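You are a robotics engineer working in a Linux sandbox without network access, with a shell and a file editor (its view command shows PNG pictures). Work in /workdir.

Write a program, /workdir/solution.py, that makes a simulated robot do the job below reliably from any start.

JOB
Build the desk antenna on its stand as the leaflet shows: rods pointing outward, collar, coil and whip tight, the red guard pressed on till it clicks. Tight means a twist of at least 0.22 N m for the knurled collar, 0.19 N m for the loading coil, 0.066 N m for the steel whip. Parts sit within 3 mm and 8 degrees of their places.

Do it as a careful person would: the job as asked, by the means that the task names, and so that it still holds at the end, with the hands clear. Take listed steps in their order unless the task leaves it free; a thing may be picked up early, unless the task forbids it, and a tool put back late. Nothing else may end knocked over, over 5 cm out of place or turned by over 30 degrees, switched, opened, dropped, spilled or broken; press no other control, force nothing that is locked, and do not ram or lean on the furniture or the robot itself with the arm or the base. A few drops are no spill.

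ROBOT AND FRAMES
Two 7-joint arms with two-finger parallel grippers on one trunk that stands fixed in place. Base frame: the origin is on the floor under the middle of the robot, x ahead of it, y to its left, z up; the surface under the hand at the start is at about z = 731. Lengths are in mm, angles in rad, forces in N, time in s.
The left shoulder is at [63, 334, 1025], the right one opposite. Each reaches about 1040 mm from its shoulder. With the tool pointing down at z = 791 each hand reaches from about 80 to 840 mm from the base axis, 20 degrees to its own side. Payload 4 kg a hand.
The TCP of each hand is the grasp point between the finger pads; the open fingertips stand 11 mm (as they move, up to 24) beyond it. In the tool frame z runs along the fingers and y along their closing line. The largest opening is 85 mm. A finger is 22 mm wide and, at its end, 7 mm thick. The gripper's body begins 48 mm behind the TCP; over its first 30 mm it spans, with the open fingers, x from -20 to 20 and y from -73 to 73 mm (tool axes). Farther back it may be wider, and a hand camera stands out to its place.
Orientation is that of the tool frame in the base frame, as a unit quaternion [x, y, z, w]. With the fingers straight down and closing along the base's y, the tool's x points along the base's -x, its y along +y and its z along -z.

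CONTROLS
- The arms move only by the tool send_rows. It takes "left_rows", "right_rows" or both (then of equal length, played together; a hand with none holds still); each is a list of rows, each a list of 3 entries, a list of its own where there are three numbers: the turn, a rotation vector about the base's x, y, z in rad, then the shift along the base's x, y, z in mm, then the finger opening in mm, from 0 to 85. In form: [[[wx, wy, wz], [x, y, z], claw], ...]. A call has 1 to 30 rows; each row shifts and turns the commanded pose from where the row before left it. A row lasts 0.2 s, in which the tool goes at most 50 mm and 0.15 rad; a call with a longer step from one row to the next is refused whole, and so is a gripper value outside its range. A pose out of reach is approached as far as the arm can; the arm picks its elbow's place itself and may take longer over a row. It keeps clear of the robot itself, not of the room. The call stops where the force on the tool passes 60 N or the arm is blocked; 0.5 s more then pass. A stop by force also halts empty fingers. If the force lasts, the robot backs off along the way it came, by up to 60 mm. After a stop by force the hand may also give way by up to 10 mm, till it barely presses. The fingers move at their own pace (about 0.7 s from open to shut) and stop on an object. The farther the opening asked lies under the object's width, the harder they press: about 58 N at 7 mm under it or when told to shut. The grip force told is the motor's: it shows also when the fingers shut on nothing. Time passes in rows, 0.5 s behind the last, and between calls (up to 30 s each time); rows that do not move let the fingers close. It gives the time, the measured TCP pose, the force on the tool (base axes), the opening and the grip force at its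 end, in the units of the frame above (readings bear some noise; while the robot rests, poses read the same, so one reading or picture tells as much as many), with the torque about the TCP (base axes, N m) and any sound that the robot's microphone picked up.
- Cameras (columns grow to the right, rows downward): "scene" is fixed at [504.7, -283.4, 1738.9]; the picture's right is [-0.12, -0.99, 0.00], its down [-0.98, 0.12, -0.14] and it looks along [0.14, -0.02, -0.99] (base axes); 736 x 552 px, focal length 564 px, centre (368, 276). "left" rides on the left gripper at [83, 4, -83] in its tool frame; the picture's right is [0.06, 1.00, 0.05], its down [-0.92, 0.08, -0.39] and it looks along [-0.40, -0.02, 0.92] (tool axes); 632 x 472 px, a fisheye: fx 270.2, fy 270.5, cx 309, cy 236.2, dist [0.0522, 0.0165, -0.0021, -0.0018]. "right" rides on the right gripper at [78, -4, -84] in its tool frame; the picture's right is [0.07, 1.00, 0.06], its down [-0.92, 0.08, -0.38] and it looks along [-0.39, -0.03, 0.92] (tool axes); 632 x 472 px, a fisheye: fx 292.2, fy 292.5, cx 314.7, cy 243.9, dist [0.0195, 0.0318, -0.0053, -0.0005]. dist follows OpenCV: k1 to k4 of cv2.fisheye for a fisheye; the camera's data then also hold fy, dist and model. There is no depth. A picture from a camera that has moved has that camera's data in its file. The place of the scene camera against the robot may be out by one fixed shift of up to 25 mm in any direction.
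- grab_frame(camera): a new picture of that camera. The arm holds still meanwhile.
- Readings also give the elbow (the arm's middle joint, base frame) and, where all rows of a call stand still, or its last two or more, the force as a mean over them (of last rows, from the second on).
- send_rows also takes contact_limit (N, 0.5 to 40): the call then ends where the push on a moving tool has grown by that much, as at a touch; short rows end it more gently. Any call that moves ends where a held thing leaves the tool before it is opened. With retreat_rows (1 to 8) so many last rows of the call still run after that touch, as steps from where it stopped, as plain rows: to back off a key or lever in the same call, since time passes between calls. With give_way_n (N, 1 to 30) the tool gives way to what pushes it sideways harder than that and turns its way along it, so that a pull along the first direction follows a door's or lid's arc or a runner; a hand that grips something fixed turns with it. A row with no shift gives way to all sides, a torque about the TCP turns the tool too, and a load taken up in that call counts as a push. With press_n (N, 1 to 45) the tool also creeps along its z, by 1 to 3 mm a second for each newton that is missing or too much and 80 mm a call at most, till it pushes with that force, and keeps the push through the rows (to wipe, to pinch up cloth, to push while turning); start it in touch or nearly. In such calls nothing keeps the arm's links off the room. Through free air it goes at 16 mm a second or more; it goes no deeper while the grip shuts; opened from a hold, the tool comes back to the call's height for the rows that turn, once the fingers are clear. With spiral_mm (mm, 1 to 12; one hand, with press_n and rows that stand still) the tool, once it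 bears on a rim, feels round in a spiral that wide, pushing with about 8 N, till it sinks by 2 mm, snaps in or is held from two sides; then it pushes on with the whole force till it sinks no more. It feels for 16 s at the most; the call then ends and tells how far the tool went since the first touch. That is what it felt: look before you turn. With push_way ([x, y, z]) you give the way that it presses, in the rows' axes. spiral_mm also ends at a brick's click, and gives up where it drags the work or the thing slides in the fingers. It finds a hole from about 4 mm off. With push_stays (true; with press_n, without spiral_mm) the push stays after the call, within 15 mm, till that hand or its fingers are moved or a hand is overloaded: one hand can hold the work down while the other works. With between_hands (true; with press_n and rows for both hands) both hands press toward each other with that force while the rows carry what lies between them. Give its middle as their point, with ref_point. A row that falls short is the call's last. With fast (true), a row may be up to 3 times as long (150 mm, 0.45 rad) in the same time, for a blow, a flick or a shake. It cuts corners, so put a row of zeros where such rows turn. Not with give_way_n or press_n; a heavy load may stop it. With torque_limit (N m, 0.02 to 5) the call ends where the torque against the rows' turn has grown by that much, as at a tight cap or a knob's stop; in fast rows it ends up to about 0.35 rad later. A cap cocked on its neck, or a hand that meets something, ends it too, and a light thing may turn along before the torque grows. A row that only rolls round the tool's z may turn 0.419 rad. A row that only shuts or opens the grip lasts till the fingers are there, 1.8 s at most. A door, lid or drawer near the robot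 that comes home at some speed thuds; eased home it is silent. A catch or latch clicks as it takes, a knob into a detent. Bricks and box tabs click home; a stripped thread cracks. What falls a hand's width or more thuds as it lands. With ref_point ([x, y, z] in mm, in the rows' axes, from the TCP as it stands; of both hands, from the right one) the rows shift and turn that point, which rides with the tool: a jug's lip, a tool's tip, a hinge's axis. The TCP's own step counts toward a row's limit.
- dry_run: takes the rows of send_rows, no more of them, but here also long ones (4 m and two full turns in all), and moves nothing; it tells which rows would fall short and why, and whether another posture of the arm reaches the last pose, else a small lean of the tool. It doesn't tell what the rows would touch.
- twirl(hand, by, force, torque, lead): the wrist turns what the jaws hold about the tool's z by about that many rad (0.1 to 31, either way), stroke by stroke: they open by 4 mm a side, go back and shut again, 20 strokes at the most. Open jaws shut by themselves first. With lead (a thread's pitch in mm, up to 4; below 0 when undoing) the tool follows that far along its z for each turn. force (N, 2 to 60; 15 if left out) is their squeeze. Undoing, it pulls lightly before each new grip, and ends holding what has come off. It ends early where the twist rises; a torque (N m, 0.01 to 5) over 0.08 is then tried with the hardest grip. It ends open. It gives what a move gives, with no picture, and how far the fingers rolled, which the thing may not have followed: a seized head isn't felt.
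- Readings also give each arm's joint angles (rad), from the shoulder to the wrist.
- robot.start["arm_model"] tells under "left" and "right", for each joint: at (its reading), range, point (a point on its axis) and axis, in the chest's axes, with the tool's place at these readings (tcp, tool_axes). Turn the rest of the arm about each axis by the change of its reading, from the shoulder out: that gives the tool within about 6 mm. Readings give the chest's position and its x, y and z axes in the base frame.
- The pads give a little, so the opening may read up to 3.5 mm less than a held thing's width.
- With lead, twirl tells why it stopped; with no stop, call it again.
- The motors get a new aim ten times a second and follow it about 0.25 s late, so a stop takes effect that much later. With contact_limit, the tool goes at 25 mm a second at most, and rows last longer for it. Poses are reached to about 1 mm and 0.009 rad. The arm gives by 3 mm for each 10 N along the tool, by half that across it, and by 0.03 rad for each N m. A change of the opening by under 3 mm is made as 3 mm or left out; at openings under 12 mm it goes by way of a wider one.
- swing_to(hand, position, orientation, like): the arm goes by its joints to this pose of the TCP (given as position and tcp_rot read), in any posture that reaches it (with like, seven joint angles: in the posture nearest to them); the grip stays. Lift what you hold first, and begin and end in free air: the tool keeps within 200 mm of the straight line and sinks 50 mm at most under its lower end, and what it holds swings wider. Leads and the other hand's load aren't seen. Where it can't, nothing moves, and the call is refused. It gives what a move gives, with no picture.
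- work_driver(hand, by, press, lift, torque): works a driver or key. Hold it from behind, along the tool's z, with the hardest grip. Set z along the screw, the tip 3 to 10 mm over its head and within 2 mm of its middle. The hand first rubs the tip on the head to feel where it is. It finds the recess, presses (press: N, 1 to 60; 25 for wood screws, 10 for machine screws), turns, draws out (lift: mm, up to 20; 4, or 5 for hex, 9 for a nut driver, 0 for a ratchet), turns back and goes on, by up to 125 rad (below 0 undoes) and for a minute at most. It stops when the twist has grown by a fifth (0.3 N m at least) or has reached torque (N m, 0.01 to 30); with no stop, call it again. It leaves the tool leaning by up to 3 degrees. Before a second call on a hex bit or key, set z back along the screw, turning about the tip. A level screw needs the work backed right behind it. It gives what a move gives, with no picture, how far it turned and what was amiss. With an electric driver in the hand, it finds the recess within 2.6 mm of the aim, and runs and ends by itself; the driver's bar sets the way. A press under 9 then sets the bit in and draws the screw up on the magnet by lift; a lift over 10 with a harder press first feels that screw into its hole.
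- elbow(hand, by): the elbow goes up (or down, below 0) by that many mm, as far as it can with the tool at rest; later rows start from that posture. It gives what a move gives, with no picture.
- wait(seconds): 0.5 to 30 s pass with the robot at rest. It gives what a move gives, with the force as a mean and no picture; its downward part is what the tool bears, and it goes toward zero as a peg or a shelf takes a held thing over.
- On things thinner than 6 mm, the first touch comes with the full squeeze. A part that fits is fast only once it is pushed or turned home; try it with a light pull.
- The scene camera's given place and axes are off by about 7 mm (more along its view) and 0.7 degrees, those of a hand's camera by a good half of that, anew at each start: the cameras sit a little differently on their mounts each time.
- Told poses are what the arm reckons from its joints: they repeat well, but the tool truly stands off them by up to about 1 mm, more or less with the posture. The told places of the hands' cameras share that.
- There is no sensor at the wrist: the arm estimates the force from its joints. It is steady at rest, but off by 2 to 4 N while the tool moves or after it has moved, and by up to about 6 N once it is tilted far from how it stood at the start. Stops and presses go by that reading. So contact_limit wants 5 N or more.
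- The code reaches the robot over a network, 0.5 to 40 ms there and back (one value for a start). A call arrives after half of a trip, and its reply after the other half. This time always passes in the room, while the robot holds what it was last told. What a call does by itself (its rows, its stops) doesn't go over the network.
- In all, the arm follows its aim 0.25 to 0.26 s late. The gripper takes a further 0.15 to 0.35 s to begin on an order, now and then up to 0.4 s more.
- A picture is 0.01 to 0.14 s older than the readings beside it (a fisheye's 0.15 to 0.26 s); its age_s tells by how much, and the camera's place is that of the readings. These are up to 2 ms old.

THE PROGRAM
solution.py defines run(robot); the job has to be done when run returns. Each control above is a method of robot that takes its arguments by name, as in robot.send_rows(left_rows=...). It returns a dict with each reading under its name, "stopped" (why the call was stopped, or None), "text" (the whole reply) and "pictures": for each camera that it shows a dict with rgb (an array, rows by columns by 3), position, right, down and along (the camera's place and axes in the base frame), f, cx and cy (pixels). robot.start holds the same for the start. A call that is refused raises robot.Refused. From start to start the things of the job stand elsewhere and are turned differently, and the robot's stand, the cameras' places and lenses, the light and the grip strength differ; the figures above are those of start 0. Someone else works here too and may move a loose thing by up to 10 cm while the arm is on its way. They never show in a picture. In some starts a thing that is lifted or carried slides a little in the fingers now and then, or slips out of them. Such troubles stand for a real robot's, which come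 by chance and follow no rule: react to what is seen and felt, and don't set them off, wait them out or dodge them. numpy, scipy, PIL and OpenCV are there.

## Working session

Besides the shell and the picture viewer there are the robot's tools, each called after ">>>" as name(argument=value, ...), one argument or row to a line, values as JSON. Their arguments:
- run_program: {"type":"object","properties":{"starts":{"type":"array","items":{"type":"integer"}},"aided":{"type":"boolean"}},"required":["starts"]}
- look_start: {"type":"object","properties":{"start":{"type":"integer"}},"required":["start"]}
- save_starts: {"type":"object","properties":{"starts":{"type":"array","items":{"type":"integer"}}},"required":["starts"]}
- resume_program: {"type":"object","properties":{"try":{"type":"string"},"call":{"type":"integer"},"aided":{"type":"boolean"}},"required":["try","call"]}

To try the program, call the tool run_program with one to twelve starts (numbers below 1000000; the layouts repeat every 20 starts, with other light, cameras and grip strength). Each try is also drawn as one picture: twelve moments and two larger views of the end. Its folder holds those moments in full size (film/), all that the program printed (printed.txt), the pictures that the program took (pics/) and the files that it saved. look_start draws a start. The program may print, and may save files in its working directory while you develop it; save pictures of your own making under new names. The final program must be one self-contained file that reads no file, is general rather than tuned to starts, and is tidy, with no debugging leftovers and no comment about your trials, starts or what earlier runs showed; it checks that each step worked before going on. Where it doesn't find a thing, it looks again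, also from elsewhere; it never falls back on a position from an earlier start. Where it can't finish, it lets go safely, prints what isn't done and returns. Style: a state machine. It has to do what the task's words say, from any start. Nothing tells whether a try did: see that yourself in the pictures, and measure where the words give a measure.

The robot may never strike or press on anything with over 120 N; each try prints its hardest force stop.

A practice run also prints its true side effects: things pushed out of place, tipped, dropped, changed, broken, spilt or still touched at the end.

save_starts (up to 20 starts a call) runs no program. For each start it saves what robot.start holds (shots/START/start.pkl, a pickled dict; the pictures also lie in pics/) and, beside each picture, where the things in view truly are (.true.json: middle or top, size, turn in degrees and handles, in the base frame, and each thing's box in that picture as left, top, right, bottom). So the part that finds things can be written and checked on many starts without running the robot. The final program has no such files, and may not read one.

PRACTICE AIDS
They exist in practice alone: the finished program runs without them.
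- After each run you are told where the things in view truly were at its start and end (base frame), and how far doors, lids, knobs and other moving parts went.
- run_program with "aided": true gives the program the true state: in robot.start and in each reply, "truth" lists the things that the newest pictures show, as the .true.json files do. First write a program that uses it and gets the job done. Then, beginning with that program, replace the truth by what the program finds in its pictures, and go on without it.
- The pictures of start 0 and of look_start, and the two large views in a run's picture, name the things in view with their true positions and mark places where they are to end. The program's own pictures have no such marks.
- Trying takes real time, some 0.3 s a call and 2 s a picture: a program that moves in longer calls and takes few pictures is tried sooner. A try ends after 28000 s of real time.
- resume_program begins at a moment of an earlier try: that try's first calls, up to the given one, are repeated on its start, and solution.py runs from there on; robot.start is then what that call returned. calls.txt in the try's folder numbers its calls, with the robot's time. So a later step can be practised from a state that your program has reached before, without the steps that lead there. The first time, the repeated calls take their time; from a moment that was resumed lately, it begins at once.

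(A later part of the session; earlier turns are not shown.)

```bash
cd /workdir && sed -n 238,600p src/i_job.py
```

```text
        if match(thing, views) < SEEN:
            raise Trouble(f'the {thing.kind.name} is no longer where it was')
        self.unsure.remove(thing)

    # ------------------------------------------------------------ choosing the next move

    def sockets(self, hub):
        return [hub * Pose((socket + 4 * EZ) * self.scale, turn(bearing(socket) * EZ)) for socket in SOCKETS]

    def seats(self, step):
        """The poses in which a part is in its place."""
        if step.kind is ROD:
            return [pose for pose in self.sockets(self.mounted[1].pose)
                    if all(length(pose.p - rod.pose.p) > 10 for rod in self.mounted[2:])]
        count = step.kind.folds or 24
        return [self.stand.pose * Pose(step.seat * self.scale * EZ, turn(2 * math.pi * i / count * EZ)) for i in range(count)]

    def seat_like(self, pose):
        return min(self.seats(self.step), key=lambda seat: length(seat.R - pose.R))

    def rise(self, step):
        """How far the hand goes straight up from a mounted part."""
        return self.scale * max(step.ledges[0] - step.seat, step.kind.shape.high[2] - max(GRIPS[step.kind][0].floor, 0)) + 12

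    def roofed(self, thing):
        """Whether a part lies where the mounted rods may be over it or over the hand that takes it."""
        return (len(self.mounted) > 1 and length(thing.pose.p - self.stand.pose.p) < 200
                and self.room.surface(thing)[:, 2].max() < self.nominal(78))

    def plan_mounting(self, thing):
        return best_plan(thing, self.roofed(thing), self.seats(self.step), self.rise(self.step), True,
                         self.room.obstacles(thing), self.scale, self.shunned)

    def places(self, thing, up, count=5):
        """Poses of a part in some roomy places, with its side 'up' on top."""
        poses = [resting(thing.kind, up, yaw * DEG, self.bench) for yaw in range(0, 360, 15)]
        return [pose.shifted(spot - pose.R @ thing.kind.shape.middle * [1, 1, 0])
                for spot in self.room.free_spots(thing, self.stand.pose.p + self.slide, count) for pose in poses]

    def plan_putting(self, thing, targets, obstacles):
        """A plan to put a part down. A rod that is hard to reach may be taken with the hand leaning sideways."""
        for roll in (0, -20, 20)[:3 if thing.kind is ROD else 1] if targets else ():
            tipped = Pose(abs(roll) / 10 * thing.pose.R[2]).turned(turn(roll * DEG * EX), 15 * EZ)
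            plan = best_plan(thing, self.roofed(thing), targets, HOVER, False, obstacles, self.scale, self.shunned, tipped)
            if plan:
                return replace(plan, cost=plan.cost + 0.2 * abs(roll))
        return None

    def plan_moving(self, thing, also=()):
        """A plan to stand a part upright in a roomy place, or else to lay it there so that the next move gets it further."""
        obstacles, sides = self.room.obstacles(thing, also=also), [EZ, EX, max(rests(thing.kind), key=thing.pose.R[2].dot)]
        for moves, up in enumerate(sides):
            plan = self.plan_putting(thing, self.places(thing, up), obstacles)
            if plan and moves and thing.kind is self.step.kind:
                lying, further = self.places(thing, up, 2)[::2], self.places(thing, sides[moves - 1])
                sequels = [self.plan_putting(Thing(thing.kind, pose), further, obstacles) for pose in lying]
                least = min([np.inf, *(sequel.cost for sequel in sequels if sequel)])
                handy = [pose for pose, sequel in zip(lying, sequels) if sequel and sequel.cost < least + 6]
                plan = self.plan_putting(thing, handy, obstacles) or plan
            if plan or up @ thing.pose.R[2] > 0.9:
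                return plan and replace(plan, cost=plan.cost + 3 * moves)
        return None

    def on_foot(self, thing):
        return (length((middle_of(thing, self.bench) - self.stand.pose.p)[:2]) < 60 * self.scale
                and self.room.surface(thing)[:, 2].min() > self.nominal(8))

    def in_the_way(self):
        """The loose parts that the stand would run into on its slide."""
        track = cKDTree((self.stand.pose.p + np.linspace(0.2 * self.slide, self.slide, 20))[:, :2])
        return [thing for thing in self.loose if self.slide.any() and not self.on_foot(thing)
                and track.query(self.room.surface(thing)[:, :2])[0].min() < 60 * self.scale + 4]

    def hemmed_in(self):
        """The loose parts that would be hard to get at once the hub and its rods are on."""
        hub = self.seats(STEPS[1])[0]
        antenna = [Thing(HUB, hub), *(Thing(ROD, pose) for pose in self.sockets(hub))]
        for thing in self.loose:
            near = length(middle_of(thing, self.bench) - self.stand.pose.p) < 230
            if near and thing not in self.put_aside and thing.kind not in (SLEEVE, HUB):
                now, then = self.plan_moving(thing), self.plan_moving(thing, antenna)
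                if now and (not then or then.cost > now.cost + 3):
                    yield thing

    def candidates(self, wanted):
        """Groups of parts of which one should be taken next, the most pressing first."""
        yield from ([thing] for thing in itertools.chain(self.in_the_way(), () if self.mounted else self.hemmed_in()))
        yield wanted
        for thing in sorted(self.loose, key=lambda thing: length(thing.pose.p - wanted[0].pose.p)):
            if thing not in wanted + self.put_aside and length(thing.pose.p - wanted[0].pose.p) < 150:
                yield [thing]

    def choose(self):
        self.send_helper_aside()
        if len(self.mounted) == len(STEPS):
            return State.WITHDRAW
        while self.unsure:
            self.tell_ends(self.unsure[0])
        if self.slide.any() and not self.in_the_way():
            return State.SHIFT_STAND
        kind = self.step.kind
        if kind is DISC and self.doubtful:
            self.part = self.doubtful.pop()
            self.mounted.remove(self.part)
            self.loose.append(self.part)
            return State.CHECK
        wanted = [thing for thing in self.loose if thing.kind is kind]
        if not wanted:
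            self.part = Thing(kind, Pose(np.array([550, -400, self.bench.table])))
            return State.SEARCH
        for group in self.candidates(wanted):
            options = []
            for thing in group:
                plan = self.plan_mounting(thing) if thing.kind is kind else None
                options += [(plan.cost, True, thing, plan)] if plan else []
            for thing in group if min([np.inf, *(option[0] for option in options)]) > 10 else ():
                plan = self.plan_moving(thing)
                options += [(plan.cost + 9 + 20 * self.put_aside.count(thing), False, thing, plan)] if plan else []
            if options:
                _, self.mounting, self.part, self.plan = min(options, key=lambda option: option[0])
                return State.PICK
        if length(wanted[0].pose.p - self.stand.pose.p) < 200:
            movable = [thing for thing in self.mounted + self.loose if thing is not wanted[0] or self.on_foot(thing)]
            self.slide = self.room.best_slide(self.stand, movable)
        self.part = None if self.slide.any() else wanted[0]
        raise Trouble(f'no way to take hold of the {kind.name}')

    # ------------------------------------------------------------ taking and putting

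    def held_pose(self):
        return self.arm.tool * self.hold.inverse()

    def in_front(self, thing, view):
        """The known things that are nearer to the camera than this one."""
        def distance(other):
            return length(middle_of(other, self.bench) - view.camera.p)
        return [other for other in self.room.things if other.kind not in (STAND, HOLDER) and distance(other) < distance(thing)]

    def shift_stand(self):
        """Slides the stand by its post, or by the collar once that is on. The pads push it, so that it does not tip."""
        arm, antenna, slide = self.arm, [self.stand, *self.mounted], self.slide
        self.part, self.slide = None, np.zeros(3)
        kinds, foot = [thing.kind for thing in antenna], self.stand.pose.p
        floor, width = self.nominal(122 if DISC in kinds else 108), (29.5 if COLLAR in kinds else 9.5) * self.scale
        rise = self.nominal(232 if WHIP in kinds else 203 if COIL in kinds else 162) - floor + 15
        options = np.array(list(itertools.product((-90, 90), (0, -20, 20), (0, -20, 20, -36, 36, -44, 44)))) * DEG
        axes = [hand(bearing(slide) + side + off, lean * level(bearing(slide) + off)) for side, off, lean in options]
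        tools = [deepest_hold(np.array([*foot[:2], floor + 11]), width, R, [(EZ, floor)])[0] for R in axes]
        costs = (column_costs(tools, rise, width + 20, self.room.obstacles()) + strain([tool.shifted(slide) for tool in tools])
                 + abs(options) @ [0, 15, 3])
        if length(slide) < 10 or not np.isfinite(costs.min()):
            return State.CHOOSE
        self.travel(tools[costs.argmin()].shifted(rise * EZ), width + 20)
        if self.locate_stand(arm.look()):
            try:
                arm.follow(straight(arm.tool, tools[costs.argmin()].shifted(self.stand.pose.p - foot), 5), contact_limit=8)
                arm.take(width)
                taken = arm.tool.p
                arm.shift(slide, 5, contact_limit=20)
                for thing in [*antenna, *filter(self.on_foot, self.loose)]:
                    thing.pose = thing.pose.shifted((arm.tool.p - taken) * [1, 1, 0])
            finally:
                arm.grip(width + 20)
                arm.rise(rise)
        if not self.locate_stand(arm.look()):
            self.seek_stand()
        return State.CHOOSE

    def pick(self):
        arm, part, plan = self.arm, self.part, self.plan
        self.shunned.append(plan.hold)
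        self.travel((part.pose * plan.tipped * plan.hold).shifted(HOVER * plan.away), plan.opening)
        view = arm.look()
        view = view.without(self.in_front(part, view))
        if view.agreement(part, share=0.35) is not None:
            seen = fit(Thing(part.kind, part.pose), [view], ON_TABLE, (5, 3, 2, 1.5))
            if match(seen, [view], 0.2) < 0.7 * SEEN or length(seen.pose.p - part.pose.p) > 4:
                self.shunned.pop()
                raise Trouble(f'the {part.kind.name} is no longer where it was')
            part.pose = seen.pose
        grasp = part.pose * plan.tipped * plan.hold
        arm.settle(grasp.shifted(HOVER * plan.away), 1.0)
        for _ in range(2):
            if not arm.follow(straight(arm.tool, grasp, 5), contact_limit=8):
                break
        if length(grasp.p - arm.tool.p) > 3:
            raise Trouble('the hand met something on its way down')
        arm.settle(grasp, 0.5)
        arm.take(plan.width)
        self.hold = centred((part.pose * plan.tipped).inverse() * arm.tool, plan.hold)
        self.note_hold(arm.look())
        self.shunned.pop()
        if self.mounting and self.over_seat():
            return State.INSERT
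        self.lift()
        if part.kind is WHIP and self.holder_hangs():
            raise Trouble('the holder hangs on the whip')
        return State.CARRY if self.mounting else State.SET_DOWN

    def holder_hangs(self):
        """Whether the whip has lifted its holder along."""
        view, whip = self.arm.look(), Thing(WHIP, self.held_pose())
        stays, *hangs = (match(Thing(HOLDER, pose * Pose(-WHIP_IN_HOLDER.p * self.scale)), [view.without([whip])], 0.1)
                         for pose in (self.part.pose, *(whip.pose.shifted(-sag * EZ) for sag in (0, 2, 4, 6))))
        return max(hangs) > max(stays, (0.6 + 0.2 * self.troubles) * SEEN)

    def over_seat(self):
        """Whether the part has come to lie right on its way into its place."""
        part = self.part.pose
        self.target = self.seat_like(part)
        return length((self.target.p - part.p)[:2]) < 3 and length(self.target.R - part.R) < 0.2

    def lift(self):
        """Lifts the part: only a little where rods may be over it, and gently off the post or the hub."""
        part = self.held_pose()
        if length((part.p - self.stand.pose.p)[:2]) > (35 if part.p[2] > self.nominal(60) else 10):
            self.arm.shift(HOVER / (1 + self.roofed(self.part)) * self.plan.away, 12)
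            return
        goal = self.arm.tool.shifted(max(self.nominal(self.step.ledges[0]) + 12 - part.p[2], 5) * EZ)
        if all(self.arm.follow(straight(self.arm.tool, goal, 5), contact_limit=9) for _ in range(2)):
            raise Trouble('the part does not come off the stand')

    def note_hold(self, view):
        """Notes how the part looks in the hand right after it was taken."""
        across = unit(np.cross(view.tool.R[:, 1], view.tool(20 * EZ) - view.camera.p))
        seen = fit(Thing(self.part.kind, self.held_pose()), [view], np.array([[*across, 0, 0, 0]]), FINE)
        self.looks_held = view.tool.inverse() * seen.pose

    def update_hold(self, view):
        """Follows a part that has plainly slid down or tilted between the pads."""
        tool, kind = view.tool, self.part.kind
        if kind in (ROD, WHIP):         # these show too few edges
            return
        closing, pads, was = tool.R[:, 1], tool((fingertip(view.opening) - 8) * EZ), tool * self.looks_held
        down = unit(np.cross(closing, np.cross(closing, EZ)))
        freedoms = np.array([[*down, 0, 0, 0], [0, 0, 0, *closing]])

        def merit(thing):
            return match(thing, [view], 0.1)

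        options = [Thing(kind, was.shifted(slide * down).turned(turn(tilt * DEG * closing), pads))
                   for slide in range(0, 13, 2) for tilt in range(-8, 9, 4)]
        best = max((fit(one, [view], freedoms, FINE, pads) for one in sorted(options, key=merit)[-4:]), key=merit)
        change = best.pose * was.inverse()
        if (change(pads) - pads) @ down > 2.2 and merit(best) > 1.25 * merit(Thing(kind, was)) + 0.05:
            self.hold = (change * self.held_pose()).inverse() * tool
            self.looks_held = tool.inverse() * best.pose

    def lower(self, goal, ledges):
        """Goes straight down till the part touches something, slowly where a touch is to be expected."""
        path, drop = [self.arm.tool], self.arm.tool.p[2] - self.held_pose().p[2]
        while path[-1].p[2] - drop > goal - 2.5:
            foot = path[-1].p[2] - drop
            path.append(path[-1].shifted(-EZ * (1.2 if any(-6 < foot - z < 7 for z in (*ledges, goal)) else 5)))
        if len(path) > 1:
            self.arm.follow(path[1:], contact_limit=7)
        return self.held_pose().p[2] - goal

    def let_go(self, spare, rise):
        self.part.pose, self.hold = self.held_pose(), None
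        self.arm.grip(max(self.arm.asked, self.plan.width + spare))
        self.arm.rise(rise)

    def best_place(self, targets, rise):
        options = placings(self.hold, targets, rise, self.plan.width + 8, self.room.obstacles(self.part))
        options = options or placings(self.plan.hold, targets, rise, self.plan.width + 8, self.room.obstacles(self.part))
        if not options:
            raise Trouble('no room to put the part')
        return options[0][1]

    def set_down(self):
        target = self.best_place(self.plan.targets, HOVER)
        self.travel((target * self.hold).shifted(30 * EZ))
        self.update_hold(self.arm.look())
        self.arm.settle((target * self.hold).shifted(22 * EZ), 0.6)
        if self.lower(target.p[2], [target.p[2] + 5]) > 2:
            self.lower(target.p[2], ())
        self.let_go(16, HOVER)
        self.part.pose = target.shifted((self.part.pose.p - target.p) * [1, 1, 0])
        self.put_aside.append(self.part)
        self.doubtful = self.mounted[2:6]
        if self.put_aside.count(self.part) > TRIES:
            raise CannotFinish(f'no good hold on the {self.part.kind.name}')
        return State.CHOOSE

    # ------------------------------------------------------------ mounting

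    def locate_stand(self, view):
        """Brings the stand and what is on it to where a picture shows them. Tells whether it does."""
        things = [self.stand, *self.mounted]
        held = [Thing(self.part.kind, self.held_pose() if self.hold else self.part.pose)] if self.part else []
        sights = [[view.without(things[i + 1:] + held)] for i in range(len(things))]
        before = [thing.pose for thing in things]
        rods = [(thing, views) for thing, views in zip(things, sights) if thing.kind is ROD]
        if self.helper.way_back:
            spin = max((turn(yaw * DEG * EZ) for yaw in np.arange(-42, 7, 1.5)), key=lambda spin: 0.5 * np.trace(spin) + sum(
                match(Thing(ROD, rod.pose.turned(spin, before[0].p)), views, 0.2) for rod, views in rods))
            for thing in things:
                thing.pose = thing.pose.turned(spin, before[0].p)
        fit_together(things, sights, ON_TABLE[:2 + (len(things) > 2)], (5, 3, 2, 1.5), self.stand.pose.p)
        seen = max(match(thing, views, 0.05) for thing, views in zip(things, sights))
        if seen < 0.6 * SEEN or length(self.stand.pose.p - before[0].p) > 8:
            for thing, pose in zip(things, before):
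                thing.pose = pose
            return False
        return True

    def seek_stand(self):
        """Looks for the stand from farther off, when it is not where it was."""
        things, was = [self.stand, *self.mounted], self.stand.pose.p
        self.arm.rise(60)
        held = [Thing(self.part.kind, self.hold.inverse())] if self.hold else []
        views = [view.without([Thing(thing.kind, view.tool * thing.pose) for thing in held])
                 for view in self.look_round(was, 430, 0.3, (110, -110))] or [self.arm.look()]
        for score, found in detect(STAND, views, [EZ], lambda points: np.linalg.norm(points - was, axis=1) < 160)[:1]:
            if score > 0.7 * SEEN:
                options = [[Thing(thing.kind, thing.pose.turned(turn(yaw * DEG * EZ), was).shifted(found.pose.p - was))
                            for thing in things] for yaw in range(0, 360, 3)]
                best = max(options, key=lambda option: sum(match(thing, views) for thing in option[2:7] or option[:1]))
                for thing, seen in zip(things, best):
                    thing.pose = seen.pose
                return
        raise Trouble('the stand is no longer where it was')

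    def stroke(self, tool, axis, rise):
        """From which angle to which the hand can swing easily about the post."""
        angles = np.arange(-18, 19) * 10 * DEG
        tools = [tool.turned(turn(angle * EZ), axis) for angle in angles]
        costs = column_costs(tools, rise, self.plan.width + CLEAR, self.obstacles(self.part))
        costs += [100 * (abs(spin_of(other) - spin_of(tool) - angle) > 1) for other, angle in zip(tools, angles)]
        first = last = 18
        while last - first < 23:
            below, above = (costs[i] if 0 <= i < len(costs) else np.inf for i in (first - 1, last + 1))
            if min(below, above) > min(costs[18], 5) + 3 and last - first >= 4:
                break
            first, last = (first - 1, last) if below < above else (first, last + 1)
        return angles[last], angles[first]

    def carry(self):
        arm, step = self.arm, self.step
        target = self.best_place(self.seats(step), self.rise(step))
        back = self.stroke(target * self.hold, target.p, self.rise(step))[0] if step.pitch else 0.0

        def hover():
            return (target.turned(turn(back * EZ), target.p) * self.hold).shifted(((step.ledges[0] - step.seat) * self.scale + 10) * EZ)

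        for again in (False, True):
            self.travel(hover())
            view = arm.look()
            self.update_hold(view)
            if self.locate_stand(view) or again:
                break
            self.seek_stand()
            target = self.best_place(self.seats(step), self.rise(step))
        self.target = target = self.seat_like(target)
        arm.settle(hover())
        return State.INSERT

    def insert(self):
        """Lowers the part, and feels for the way where it catches. It may have slid some way down in the fingers."""
        arm, step = self.arm, self.step
        ledges = [self.nominal(height) for height in (*step.ledges, step.seat + 4)]
        last, stuck = np.inf, 0
```

```bash
cd /workdir && grep -n "force on\|60 N\|passed" runs/031_start121/log.txt | cut -c1-260; grep -n "holder hangs\|^> pick whip" runs/031_start133/log.txt; cat sh.sh; grep -c "holder hangs" runs/030*/log.txt runs/029*/log.txt | tr '\n' ' '
```

```text
110:  # 99 177.2 14 contact=7 [ 686.2 -421.1  845. ] F [ 1.1 -5.1  3.6] T 0.04 w 68.6 42 q [0.  0.6 1.1 1.3] stopped in row 14 : the force on the tool changed by as much as was asked  | z823 y-171 t0
280:  # 209 339.4 9 contact=7 [ 686.1 -423.4  879. ] F [ 0.2 -0.7  1.8] T 0.09 w 58.1 42 q [-0.4 -0.1  1.   1.3] stopped in row 9 : the force on the tool changed by as much as was asked  | z855 y-3 t0
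317:  # 232 372.9 30 contact=7 [ 686.1 -423.2  904.8] F [-0.4 -1.8  1. ] T 0.09 w 32.0 43 q [-0.4  0.3  1.4  1.9] stopped in row 28 : the force on the tool changed by as much as was asked  | z878 y-78 t0
544:  # 397 654.5 17 contact=7 [ 684.8 -423.2  946.5] F [ 1.4 -0.4  2.1] T 0.02 w 28.1 42 q [-0.3  0.2  1.5  1.9] stopped in row 15 : the force on the tool changed by as much as was asked  | z908 y14 t0
769:  # 559 911.4 13 contact=7 [ 680.3 -427.   996.5] F [ 2.4 -1.   2.6] T 0.28 w 16.8 43 q [-0.  -0.5  1.4  1.7] stopped in row 13 : the force on the tool changed by as much as was asked  | z955 y-101 t0
935:  # 680 1134.6 6 press_n=30 [ 690.4 -418.2 1083.1] F [0.6 0.5 4.1] T -0.16 w 0.0 32 q [ 0.3 -0.2  1.6  0.1] stopped in row 6 : the force on the tool passed its limit at 60 N (the readings are from after the stop) {'heard': 'snap'} 
781:> pick whip call 592 cpu 68 wall 1486
798:whip, pick: the holder hangs on the whip
821:> pick whip call 622 cpu 70 wall 1520
837:whip, pick: the holder hangs on the whip
860:> pick whip call 651 cpu 73 wall 1555
882:whip, pick: the holder hangs on the whip
905:> pick whip call 686 cpu 76 wall 1593
927:whip, pick: the holder hangs on the whip
950:> pick whip call 721 cpu 78 wall 1633
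#!/bin/sh
# sh.sh run from to : log lines between two call numbers
awk -v a=$2 -v b=$3 '/^  # /{n=$2} n>=a && n<=b' runs/$1/log.txt | sed -e 's/q \[[^]]*\]//' -e 's/ cpu.*//' -e 's/  */ /g' -e 's/stopped in row/@/' -e 's/the force on the tool changed by as much as was asked/touch/' | cut -c1-${W:-170}
runs/030_start103/log.txt:0 runs/030_start107/log.txt:0 runs/030_start115/log.txt:4 runs/030_start118/log.txt:0 runs/030_start119/log.txt:0 runs/030_start120/log.txt:0 runs/030_start122/log.txt:0 runs/030_start124/log.txt:0 runs/030_start125/log.txt:0 runs/030_start126/log.txt:0 runs/030_start128/log.txt:0 runs/030_start131/log.txt:0 runs/029_start100/log.txt:0 runs/029_start101/log.txt:0 runs/029_start103/log.txt:0 runs/029_start107/log.txt:0 runs/029_start109/log.txt:0 runs/029_start110/log.txt:0 runs/029_start112/log.txt:0 runs/029_start113/log.txt:0 runs/029_start114/log.txt:1 runs/029_start115/log.txt:0 runs/029_start116/log.txt:0 runs/029_start117/log.txt:0 
```

```bash
cd /workdir && W=190 ./sh.sh 031_start133 592 640; W=190 ./sh.sh 031_start133 721 745;  W=190 ./sh.sh 031_start121 668 684; cat src/h_plan.py
```

```text
 # 592 pic
= locate_stand True [ 479.8 -267.8 737.4] stan[ 0.8 0.2 -0.8] y65 t0 
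coil: in place
> choose whip call 592
= choose whip [ 657.7 -747.9 743.1] mount=True cost 8.9 lean 30>30 open+16
> pick whip call 592
 # 593 916.1 1 [ 480.2 -268.3 972.3] F [ 0. -2.1 0.4] T -0.09 w 31.2 0 
 # 595 921.2 22 [ 652.4 -749.8 829.1] F [ 0.8 -2.5 0.6] T 0.29 w 31.2 0 
 # 596 pic
 match pick whip 0.46
 # 597 922.0 1 [ 653.8 -751.4 828.8] F [-0.2 -1.7 -0.2] T 0.22 w 31.2 0 
 # 598 924.3 9 contact=8 [ 653.3 -751.1 783.6] F [-2. -2.4 0.3] T 0.11 w 31.2 0 
 # 599 925.1 1 [ 653.6 -751.3 783.7] F [-1.5 -2.1 0.6] T 0.12 w 31.2 0 
 # 600 926.4 1 [ 653.6 -751.3 783.5] F [-1. -3.3 0.8] T 0.26 w 15.2 52 
 # 601 pic
 # 602 927.8 4 [ 653.8 -751.7 828.7] F [-1.1 -2.5 0.2] T 0.07 w 15.2 51 | z788 y-124 t0
 # 603 pic
 match <genexpr> whip holder 0.36
 match <genexpr> whip holder 0.35
 match <genexpr> whip holder 0.35
 match <genexpr> whip holder 0.36
 match <genexpr> whip holder 0.37
whip, pick: the holder hangs on the whip
> recover whip call 603
 # 604 930.4 15 contact=7 [ 654.2 -751.7 792.8] F [-1.4 -2.9 1.1] T 0.21 w 15.2 51 @ 10 : touch | z752 y-124 t0
= lower above 9.4 [ 658.9 -748.6 752.5]
 # 605 931.5 1 [ 654.2 -751.7 793. ] F [-1.4 -3.1 1.5] T 0.2 w 31.7 0 
 # 606 932.9 4 [ 653.5 -751.5 838.2] F [ 0.5 -2.2 1.1] T 0.13 w 31.7 0 
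> search whip call 606
 # 607 934.6 1 [ 653.5 -751.5 838.2] F [ 0.5 -2.2 1. ] T 0.13 w 84.7 0 
 # 609 937.1 10 [ 636.3 -724.8 917.6] F [-1.1 0.3 0.1] T 0.01 w 84.7 0 
 # 610 pic
 # 612 939.9 10 [ 570.4 -772.5 894.8] F [ 0.4 -0.7 -0.1] T 0.05 w 84.7 0 
 # 613 pic
 # 615 944.2 15 [ 607.4 -717.1 824.5] F [-0.3 0.1 1. ] T -0.05 w 84.7 0 
 # 616 pic
 # 618 948.8 19 [ 626.6 -699.5 825.2] F [ 0.7 -1.3 1.8] T 0.06 w 84.7 0 
 # 619 pic
 # 621 951.2 8 [ 657.3 -686.3 819.5] F [-0.2 -1.8 0.7] T 0.12 w 84.7 0 
 # 622 pic
= settle_pose whip 0.36 [ 657. -748.3 746.6] [-0. -0. 10.]
= examine True
= search [ 657. -748.3 746.6] up [-0. -0. 10.] whip[-0. -0.3 3.4] y-124 t0
> choose whip call 622
= choose whip [ 657. -748.3 746.6] mount=True cost 3.8 lean 30>30 open+16
> pick whip call 622
 # 623 953.6 1 [ 657.4 -686.3 819.9] F [-0.2 -1.9 0.6] T 0.13 w 31.2 0 
 # 625 959.4 26 [ 651.6 -749.1 831.9] F [ 1.2 -2.5 0.6] T 0.31 w 31.2 0 
 # 626 pic
 match pick whip 0.39
 # 627 960.2 1 [ 652.5 -749.5 832.5] F [ 0.1 -3.1 0.6] T 0.26 w 31.2 0 
 # 628 962.7 10 contact=8 [ 652.8 -750.5 787.3] F [ 0.9 -2.9 0.6] T 0.38 w 31.2 0 
 # 629 964.0 1 [ 652.7 -750.5 787.1] F [ 0.7 -3. 0.5] T 0.38 w 15.2 51 
 # 630 pic
 # 631 965.4 4 [ 653. -750.7 833.4] F [ 1.1 -3.8 -0.5] T 0.38 w 15.2 51 | z789 y-124 t0
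 # 632 pic
 match <genexpr> whip holder 0.32
 match <genexpr> whip holder 0.25
 match <genexpr> whip holder 0.29
 match <genexpr> whip holder 0.31
 match <genexpr> whip holder 0.33
whip, pick: the holder hangs on the whip
> recover whip call 632
 # 633 969.6 16 contact=7 [ 652.5 -751.2 787. ] F [ 0. -2.1 1.5] T 0.23 w 15.2 52 @ 16 : touch | z743 y-124 t0
= lower above -0.1 [ 657.6 -749.7 746.5]
 # 634 970.7 1 [ 652.5 -751.2 786.9] F [ 0.1 -2.2 1.1] T 0.24 w 31.7 0 
 # 635 972.0 4 [ 653.1 -750.9 832.5] F [ 0.5 -1.1 0.9] T 0.14 w 31.7 0 
> search whip call 635
 # 636 973.7 1 [ 653.1 -750.7 832. ] F [ 1.1 -1.3 1.2] T 0.17 w 85.1 0 
 # 638 976.4 11 [ 633.6 -725.4 917. ] F [-1.5 -0.8 1.1] T 0.08 w 85.1 0 
 # 639 pic
 # 721 pic
= settle_pose whip 0.39 [ 656.2 -749.5 743.6] [ 0. 0. 10.]
= examine True
= search [ 656.2 -749.5 743.6] up [ 0. 0. 10.] whip[ 0.2 -0.5 0.4] y-124 t0
> choose whip call 721
= choose whip [ 656.2 -749.5 743.6] mount=True cost 8.3 lean 30>30 open+16
> pick whip call 721
 # 722 1078.0 1 [ 656.7 -686.9 820.2] F [-1.4 -1.3 0. ] T 0.01 w 30.8 0 
 # 724 1080.4 9 [ 656. -745.1 829.6] F [-0.9 1. -1.8] T 0.07 w 30.8 0 
 # 725 pic
 match pick whip 0.55
 # 726 1083.0 10 contact=8 [ 656.2 -744.8 784.9] F [-0.1 -1.3 -1.6] T 0.0 w 30.8 0 
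 # 727 1084.3 1 [ 656.1 -744.8 784.7] F [-0.1 -1.3 -1.7] T 0.01 w 15.2 52 
 # 728 pic
 # 729 1085.7 4 [ 655.8 -744.5 830.7] F [ 0.2 -0.5 -1. ] T -0.01 w 15.2 51 | z789 y-124 t0
 # 730 pic
 match <genexpr> whip holder 0.13
 match <genexpr> whip holder 0.18
 match <genexpr> whip holder 0.21
 match <genexpr> whip holder 0.22
 match <genexpr> whip holder 0.23
> carry whip call 730
= stroke [ 10. -90.]
 # 732 1092.5 30 [ 475.2 -266.5 980.4] F [ 0.5 -2. 1. ] T 0.14 w 15.2 51 | z939 y-49 t0
 # 733 pic
= update_hold [-0. -0. 0.4] whip[0.1 0.2 0.1] y-49 t0
= locate_stand True [ 479.2 -268.1 737.4] stan[ 0.2 -0.1 -0.8] y65 t0 
 # 734 1093.5 1 [ 475.2 -266.5 981.4] F [-0.7 -2.9 -0.9] T 0.22 w 15.2 51 | z940 y-49 t0
 # 735 1094.2 1 [ 473.7 -267.2 981.2] F [-0.9 -0.2 0.4] T 0.11 w 15.2 52 | z940 y-50 t0
 # 736 1095.0 1 [ 474.4 -266.1 982.3] F [-0.5 -2.7 -1.7] T 0.26 w 15.2 52 | z941 y-50 t0
 # 737 1095.7 1 [ 474. -267.2 981. ] F [-0.1 -1.9 -0.5] T 0.21 w 15.2 52 | z939 y-50 t0
 # 738 1096.4 1 [ 474.4 -266. 982.1] F [-0.5 -2.5 -0.3] T 0.3 w 15.2 51 | z940 y-50 t0
 # 739 1097.1 1 [ 475.1 -267. 982. ] F [ 0.5 -2.4 0.7] T 0.23 w 15.2 52 | z940 y-50 t0
 # 740 1097.9 1 [ 473.8 -266.9 982. ] F [-0.3 -1.2 -0.2] T 0.16 w 15.2 51 | z940 y-50 t0
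> insert whip call 740
 # 741 1100.5 14 contact=7 [ 474.8 -266.6 969.2] F [ 1.9 -2.4 1. ] T 0.14 w 15.2 51 @ 11 : touch | z928 y-50 t0
= lower above 4.3 [ 479.9 -268. 928.1]
> steady whip call 741
 # 744 LEFT 29 {} [485.8, -193.9, 791.6] [-0.6, -1.1, 1.1] [0.45, 1.178, -0.037, 1.557, -1.751, 1.079, 2.196] RF [3.4, -3.3, -1.3] None {}
 # 745 LEFT 1 {} [484.7, -211.5, 785.5] [0.5, -0.3, 1.6] [0.475, 1.201, -0.049, 1.524, -1.772, 1.058, 2.199] RF [3.3, -3.2, -0.8] None {}
 # 668 1120.1 21 [ 690.7 -417.8 1099.2] F [ 0.1 -1.6 0.3] T -0.09 w 0.0 34 
 # 669 1121.0 1 [ 691.1 -417.7 1091.3] F [ 0.2 -0.6 0.3] T -0.24 w 0.0 34 
 # 670 1122.1 3 [ 691. -418.1 1085.6] F [-0.2 -1.9 0.5] T -0.11 w 0.0 34 
 # 671 1123.2 3 [ 691.1 -418. 1084.6] F [ 0. -1.7 3.4] T -0.1 w 0.0 33 
 # 672 1124.3 3 [ 691. -418. 1084.5] F [ 0.1 -1.5 6.4] T -0.11 w 0.0 32 
 # 673 1125.4 3 [ 691. -418. 1084.4] F [-0.2 -1.2 9. ] T -0.12 w 0.0 33 
 # 674 1126.5 3 [ 691.1 -417.9 1084.2] F [-0.3 -1.1 12.4] T -0.11 w 0.0 33 
 # 675 1127.6 3 [ 691.1 -417.9 1084.1] F [-0.2 -1. 14.9] T -0.11 w 0.0 33 
 # 676 1128.7 3 [ 690.6 -418.3 1084. ] F [ 0.3 -0.4 17.9] T -0.18 w 0.0 32 
 # 677 1129.8 3 [ 692.2 -418. 1083.2] F [ 0.7 -0.6 20.1] T -0.19 w 0.0 32 
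 # 678 1130.9 3 [ 689.9 -417.8 1083.9] F [ 2.4 -0.4 23.5] T -0.25 w 0.0 32 
 # 679 1132.6 6 press_n=26 [ 692.3 -418.2 1083.2] F [ 1.4 0.7 25.9] T -0.28 w 0.0 32 
 # 680 1134.6 6 press_n=30 [ 690.4 -418.2 1083.1] F [0.6 0.5 4.1] T -0.16 w 0.0 32 @ 6 : the force on the tool passed its limit at 60 N (the readings are from after the stop) {'heard': 'snap
 # 681 1135.3 1 contact=40 [ 689.9 -418.3 1087.3] F [1. 0.1 0.5] T -0.11 w 0.0 34 
 # 682 1136.0 1 contact=40 [ 690.6 -418.4 1093.5] F [ 0.7 -0.6 1. ] T -0.04 w 0.0 34 
 # 683 1137.2 3 [ 691.2 -418.5 1118.6] F [-0.9 -0.5 2.2] T 0.05 w 0.0 34 
 # 684 1138.8 1 [ 690.8 -418.2 1118.7] F [ 0.9 -0.3 1.3] T 0.05 w 85.0 0 
> check guard call 684

# ---------------------------------------------------------------- choosing a hold

@dataclass(frozen=True, eq=False)
class Grip:
    """A place on a part that the pads can take, at the nominal size."""
    centre: tuple
    width: float
    floor: float = 0.0      # the pads stay above this height on the part while it is mounted
    leans: tuple = ()       # least and most angle in degrees of the fingers to its axis for mounting
    axes: tuple = ()        # the lines on which the fingers can close; any, if the part is round


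GRIPS = {
    SLEEVE: [Grip((0, 0, 41), 31, 20, (30, 45)), Grip((0, 0, 11), 31), Grip((6, 0, 26), 52, axes=(EZ,))],
    HUB: [Grip((0, 0, 11), 64, 1.5, (25, 45), (EX, EY)), Grip((4, 0, 5), 64, axes=(EY,))],
    ROD: [Grip((4.5, 0, 22), 14, 15.7, (0, 35), (EY,)), Grip((0, 0, 15), 14, axes=(EY,)), Grip((4, 0, 4), 14, axes=(EY,)),
          Grip((4, 4, 13), 26, axes=(EZ,)), Grip((4, -4, 13), 26, axes=(EZ,)),
          Grip((35, 0, 21), 3.2, axes=(EY, EZ)), Grip((70, 0, 21), 3.2, axes=(EY, EZ))],
    DISC: [Grip((0, 0, 6), 54, 1, (0, 30)), Grip((0, 0, 3), 54)],
    COLLAR: [Grip((0, 0, 9), 29.5, 2, (0, 0)), Grip((0, 0, 10.5), 29.5), Grip((0, 0, 6.5), 29.5),
             Grip((5, 0, 7), 14, axes=(EZ,))],
    INSULATOR: [Grip((0, 0, 12), 24, 2.5, (0, 35)), Grip((0, 0, 14), 24), Grip((6, 0, 9), 18, axes=(EZ,))],
    COIL: [Grip((0, 0, 24), 25.7, 6, (0, 20)), Grip((0, 0, 35), 25.7), Grip((0, 0, 8), 25.7), Grip((0, 0, 25.5), 51, axes=(EZ,))],
    WHIP: [Grip((0, 0, 25), 16, 8, (30, 35)), Grip((0, 0, 8), 16), Grip((0, 0, 50), 4.6), Grip((0, 0, 80), 4.6)],
    GUARD: [Grip((0, 0, 9), 14, -20, (0, 90)), Grip((0, 0, 4), 14), Grip((0, 0, 9), 18, axes=(EZ,))],
}
HOVER = 45.0                # how high the hand waits over a part, and how high it lifts it
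STEEPEST = 66 * DEG         # the most that the hand leans at the table


@dataclass(frozen=True, eq=False)
class Plan:
    cost: float
    hold: Pose              # the tool in the part's frame
    width: float
    opening: float
    targets: list           # poses of the part that will do
    tipped: Pose            # where the closing pads bring the part, in its own frame
    away: np.ndarray        # the way by which the hand comes and goes


def hold_axes(thing, grip):
    """The tool's axes, in a thing's frame, with which it can come at a grip from above."""
    up = thing.pose.R[2]
    if grip.axes:
        lines = [side * axis for axis in grip.axes for side in (-1, 1)]
    elif abs(up[2]) > 0.97:
        lines = [level(angle * DEG) for angle in range(0, 360, 15)]
    else:
        lines = [level(bearing(up) + (side + off) * DEG) for side in (-90, 90) for off in (0, -15, 15)]
    for closing in lines:
        first = -EZ if abs(closing[2]) < 0.9 else -EX
        for pitch in np.arange(0, 360, 5) * DEG:
            fingers = first * math.cos(pitch) + np.cross(closing, first) * math.sin(pitch)
            if -fingers @ up > math.cos(STEEPEST):
                yield np.column_stack([np.cross(closing, fingers), closing, fingers])


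def deepest_hold(centre, width, R, floors):
    """The hold that covers a grip's centre best with the pads above some planes, and by how much it does."""
    aside = np.arange(-7.0, 8.0)
    depth = np.full(len(aside), 11.0)
    for normal, height in floors:
        x, y, z = normal @ R
        room = centre @ normal + aside * x - 11 * abs(x) - (width / 2 + 12) * abs(y) - height
        depth = np.minimum(depth, room / max(-z, 1e-3))
    cover = np.minimum(depth, 11 - abs(aside))
    best = (cover - 0.2 * abs(aside)).argmax()
    return Pose(centre + R @ [aside[best], 0, depth[best] - fingertip(width)], R), cover[best]


def centred(hold, planned):
    """A hold as it is once the closing pads have pushed the part to their middle and squared it."""
    centre = planned(fingertip(20) * EZ)
    hold = hold.turned(turn_onto(hold.R[:, 1], planned.R[:, 1]), centre)
    return hold.shifted(planned.R[:, 1] * ((centre - hold.p) @ planned.R[:, 1]))


def column_costs(tools, rise, openings, obstacles, slanting=False):
    """The cost of coming onto each tool pose from some way off: straight down, or slanting along the fingers."""
    ways = [-tool.R[:, 2] if slanting else EZ for tool in tools]
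    costs = np.maximum(strain(tools), strain([tool.shifted(rise * way) for tool, way in zip(tools, ways)]))
    narrowness = np.zeros(len(tools))
    for far in np.linspace(0, rise, 2 + int(rise / 22)):
        usable = np.flatnonzero(np.isfinite(costs + narrowness))
        if len(usable):
            gaps = obstacles.clearance([tools[i].shifted(far * ways[i]) for i in usable], openings)
            narrowness[usable] = np.maximum(narrowness[usable], excess(gaps, 9, 0.8))
    return costs + narrowness


def placings(hold, targets, rise, opening, obstacles):
    """The targets that can be reached with a hold, with their costs, the best first."""
    tools = [target * hold for target in targets]
    later = np.arange(len(tools)) // 24 * 0.4
    easiest = np.argsort(strain(tools) + later)[:40]
    costs = column_costs([tools[i] for i in easiest], rise, opening, obstacles) + later[easiest]
    return [(costs[i], targets[easiest[i]]) for i in np.argsort(costs) if np.isfinite(costs[i])]


def best_plan(thing, roofed, targets, rise, mounting, obstacles, scale, shunned, tipped=Pose(np.zeros(3))):
    """The cheapest way to hold a thing both where it lies and at one of some targets; None if there is none."""
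    thing, hull = Thing(thing.kind, thing.pose * tipped), thing.kind.shape.hull * scale
    itself = Obstacles(hull, -np.inf)
    up, up_then = thing.pose.R[2], targets[0].R[2]
    foot = (hull @ up).min() + 13.5 * scale * (thing.kind is WHIP and up[2] > 0.9)      # over the rim of its holder
    options = []
    for rank, grip in enumerate(GRIPS[thing.kind]):
        if mounting and not grip.leans:
            continue
        least, most = np.array(grip.leans) * DEG if mounting else (0, STEEPEST)
        floors = [(up, foot + 1.6), (up_then, grip.floor * scale if mounting else (hull @ up_then).min() + 2)]
        width, holds, costs = grip.width * scale, [], []
        for R in hold_axes(thing, grip):
            lean, lean_then = (math.acos(np.clip(-R[:, 2] @ u, -1, 1)) for u in (up, up_then))
            if least - 0.01 < lean_then < most + 0.01:
                hold, cover = deepest_hold(np.array(grip.centre) * scale, width, R, floors)
                tried = sum(length(turn_vector(R @ other.R.T)) < 0.3 for other in shunned)
                if cover > 0.5 and tried < 3 and itself.gaps(hold(HAND_BODY[None, :, :3]), HAND_BODY[:, 3]).min() > 1.5:
                    holds.append(hold)
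                    costs.append(3 * lean ** 2 + 3 * lean_then ** 2 + 12 * abs(R[:, 1] @ up)
                                 + 0.6 * float(excess(cover, 5, 0.5)) + 8 * tried + rank + 12 * (width < 6))
        tools = [thing.pose * hold for hold in holds]
        for spare, slanting in itertools.product((16, 8), (False, True)[:1 + roofed]) if holds else ():
            opening = min(width + spare, OPEN)
            here = column_costs(tools, HOVER, (width, opening), obstacles, slanting) + costs + 3 * (spare < 16) + slanting
            options += [Plan(cost, hold, width, opening, targets, tipped, -tool.R[:, 2] if slanting else EZ)
                        for cost, hold, tool in zip(here, holds, tools) if np.isfinite(cost)]
    best, known = None, {}
    for option in sorted(options, key=lambda plan: plan.cost):
        if best and option.cost >= best.cost:
            break
        hold = option.hold
        alike = thing.kind.folds == 0 and abs(up_then[2]) > 0.9
        key = tuple(np.round([*hold.R[2], hold.p[2]] if alike else [*hold.R.ravel(), *hold.p], 2))
        if key not in known:
            known[key] = min([np.inf, *(cost for cost, _ in placings(hold, targets, rise, option.width + 8, obstacles))])
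        if option.cost + known[key] < (best.cost if best else np.inf):
            best = replace(option, cost=option.cost + known[key])
    return best
```

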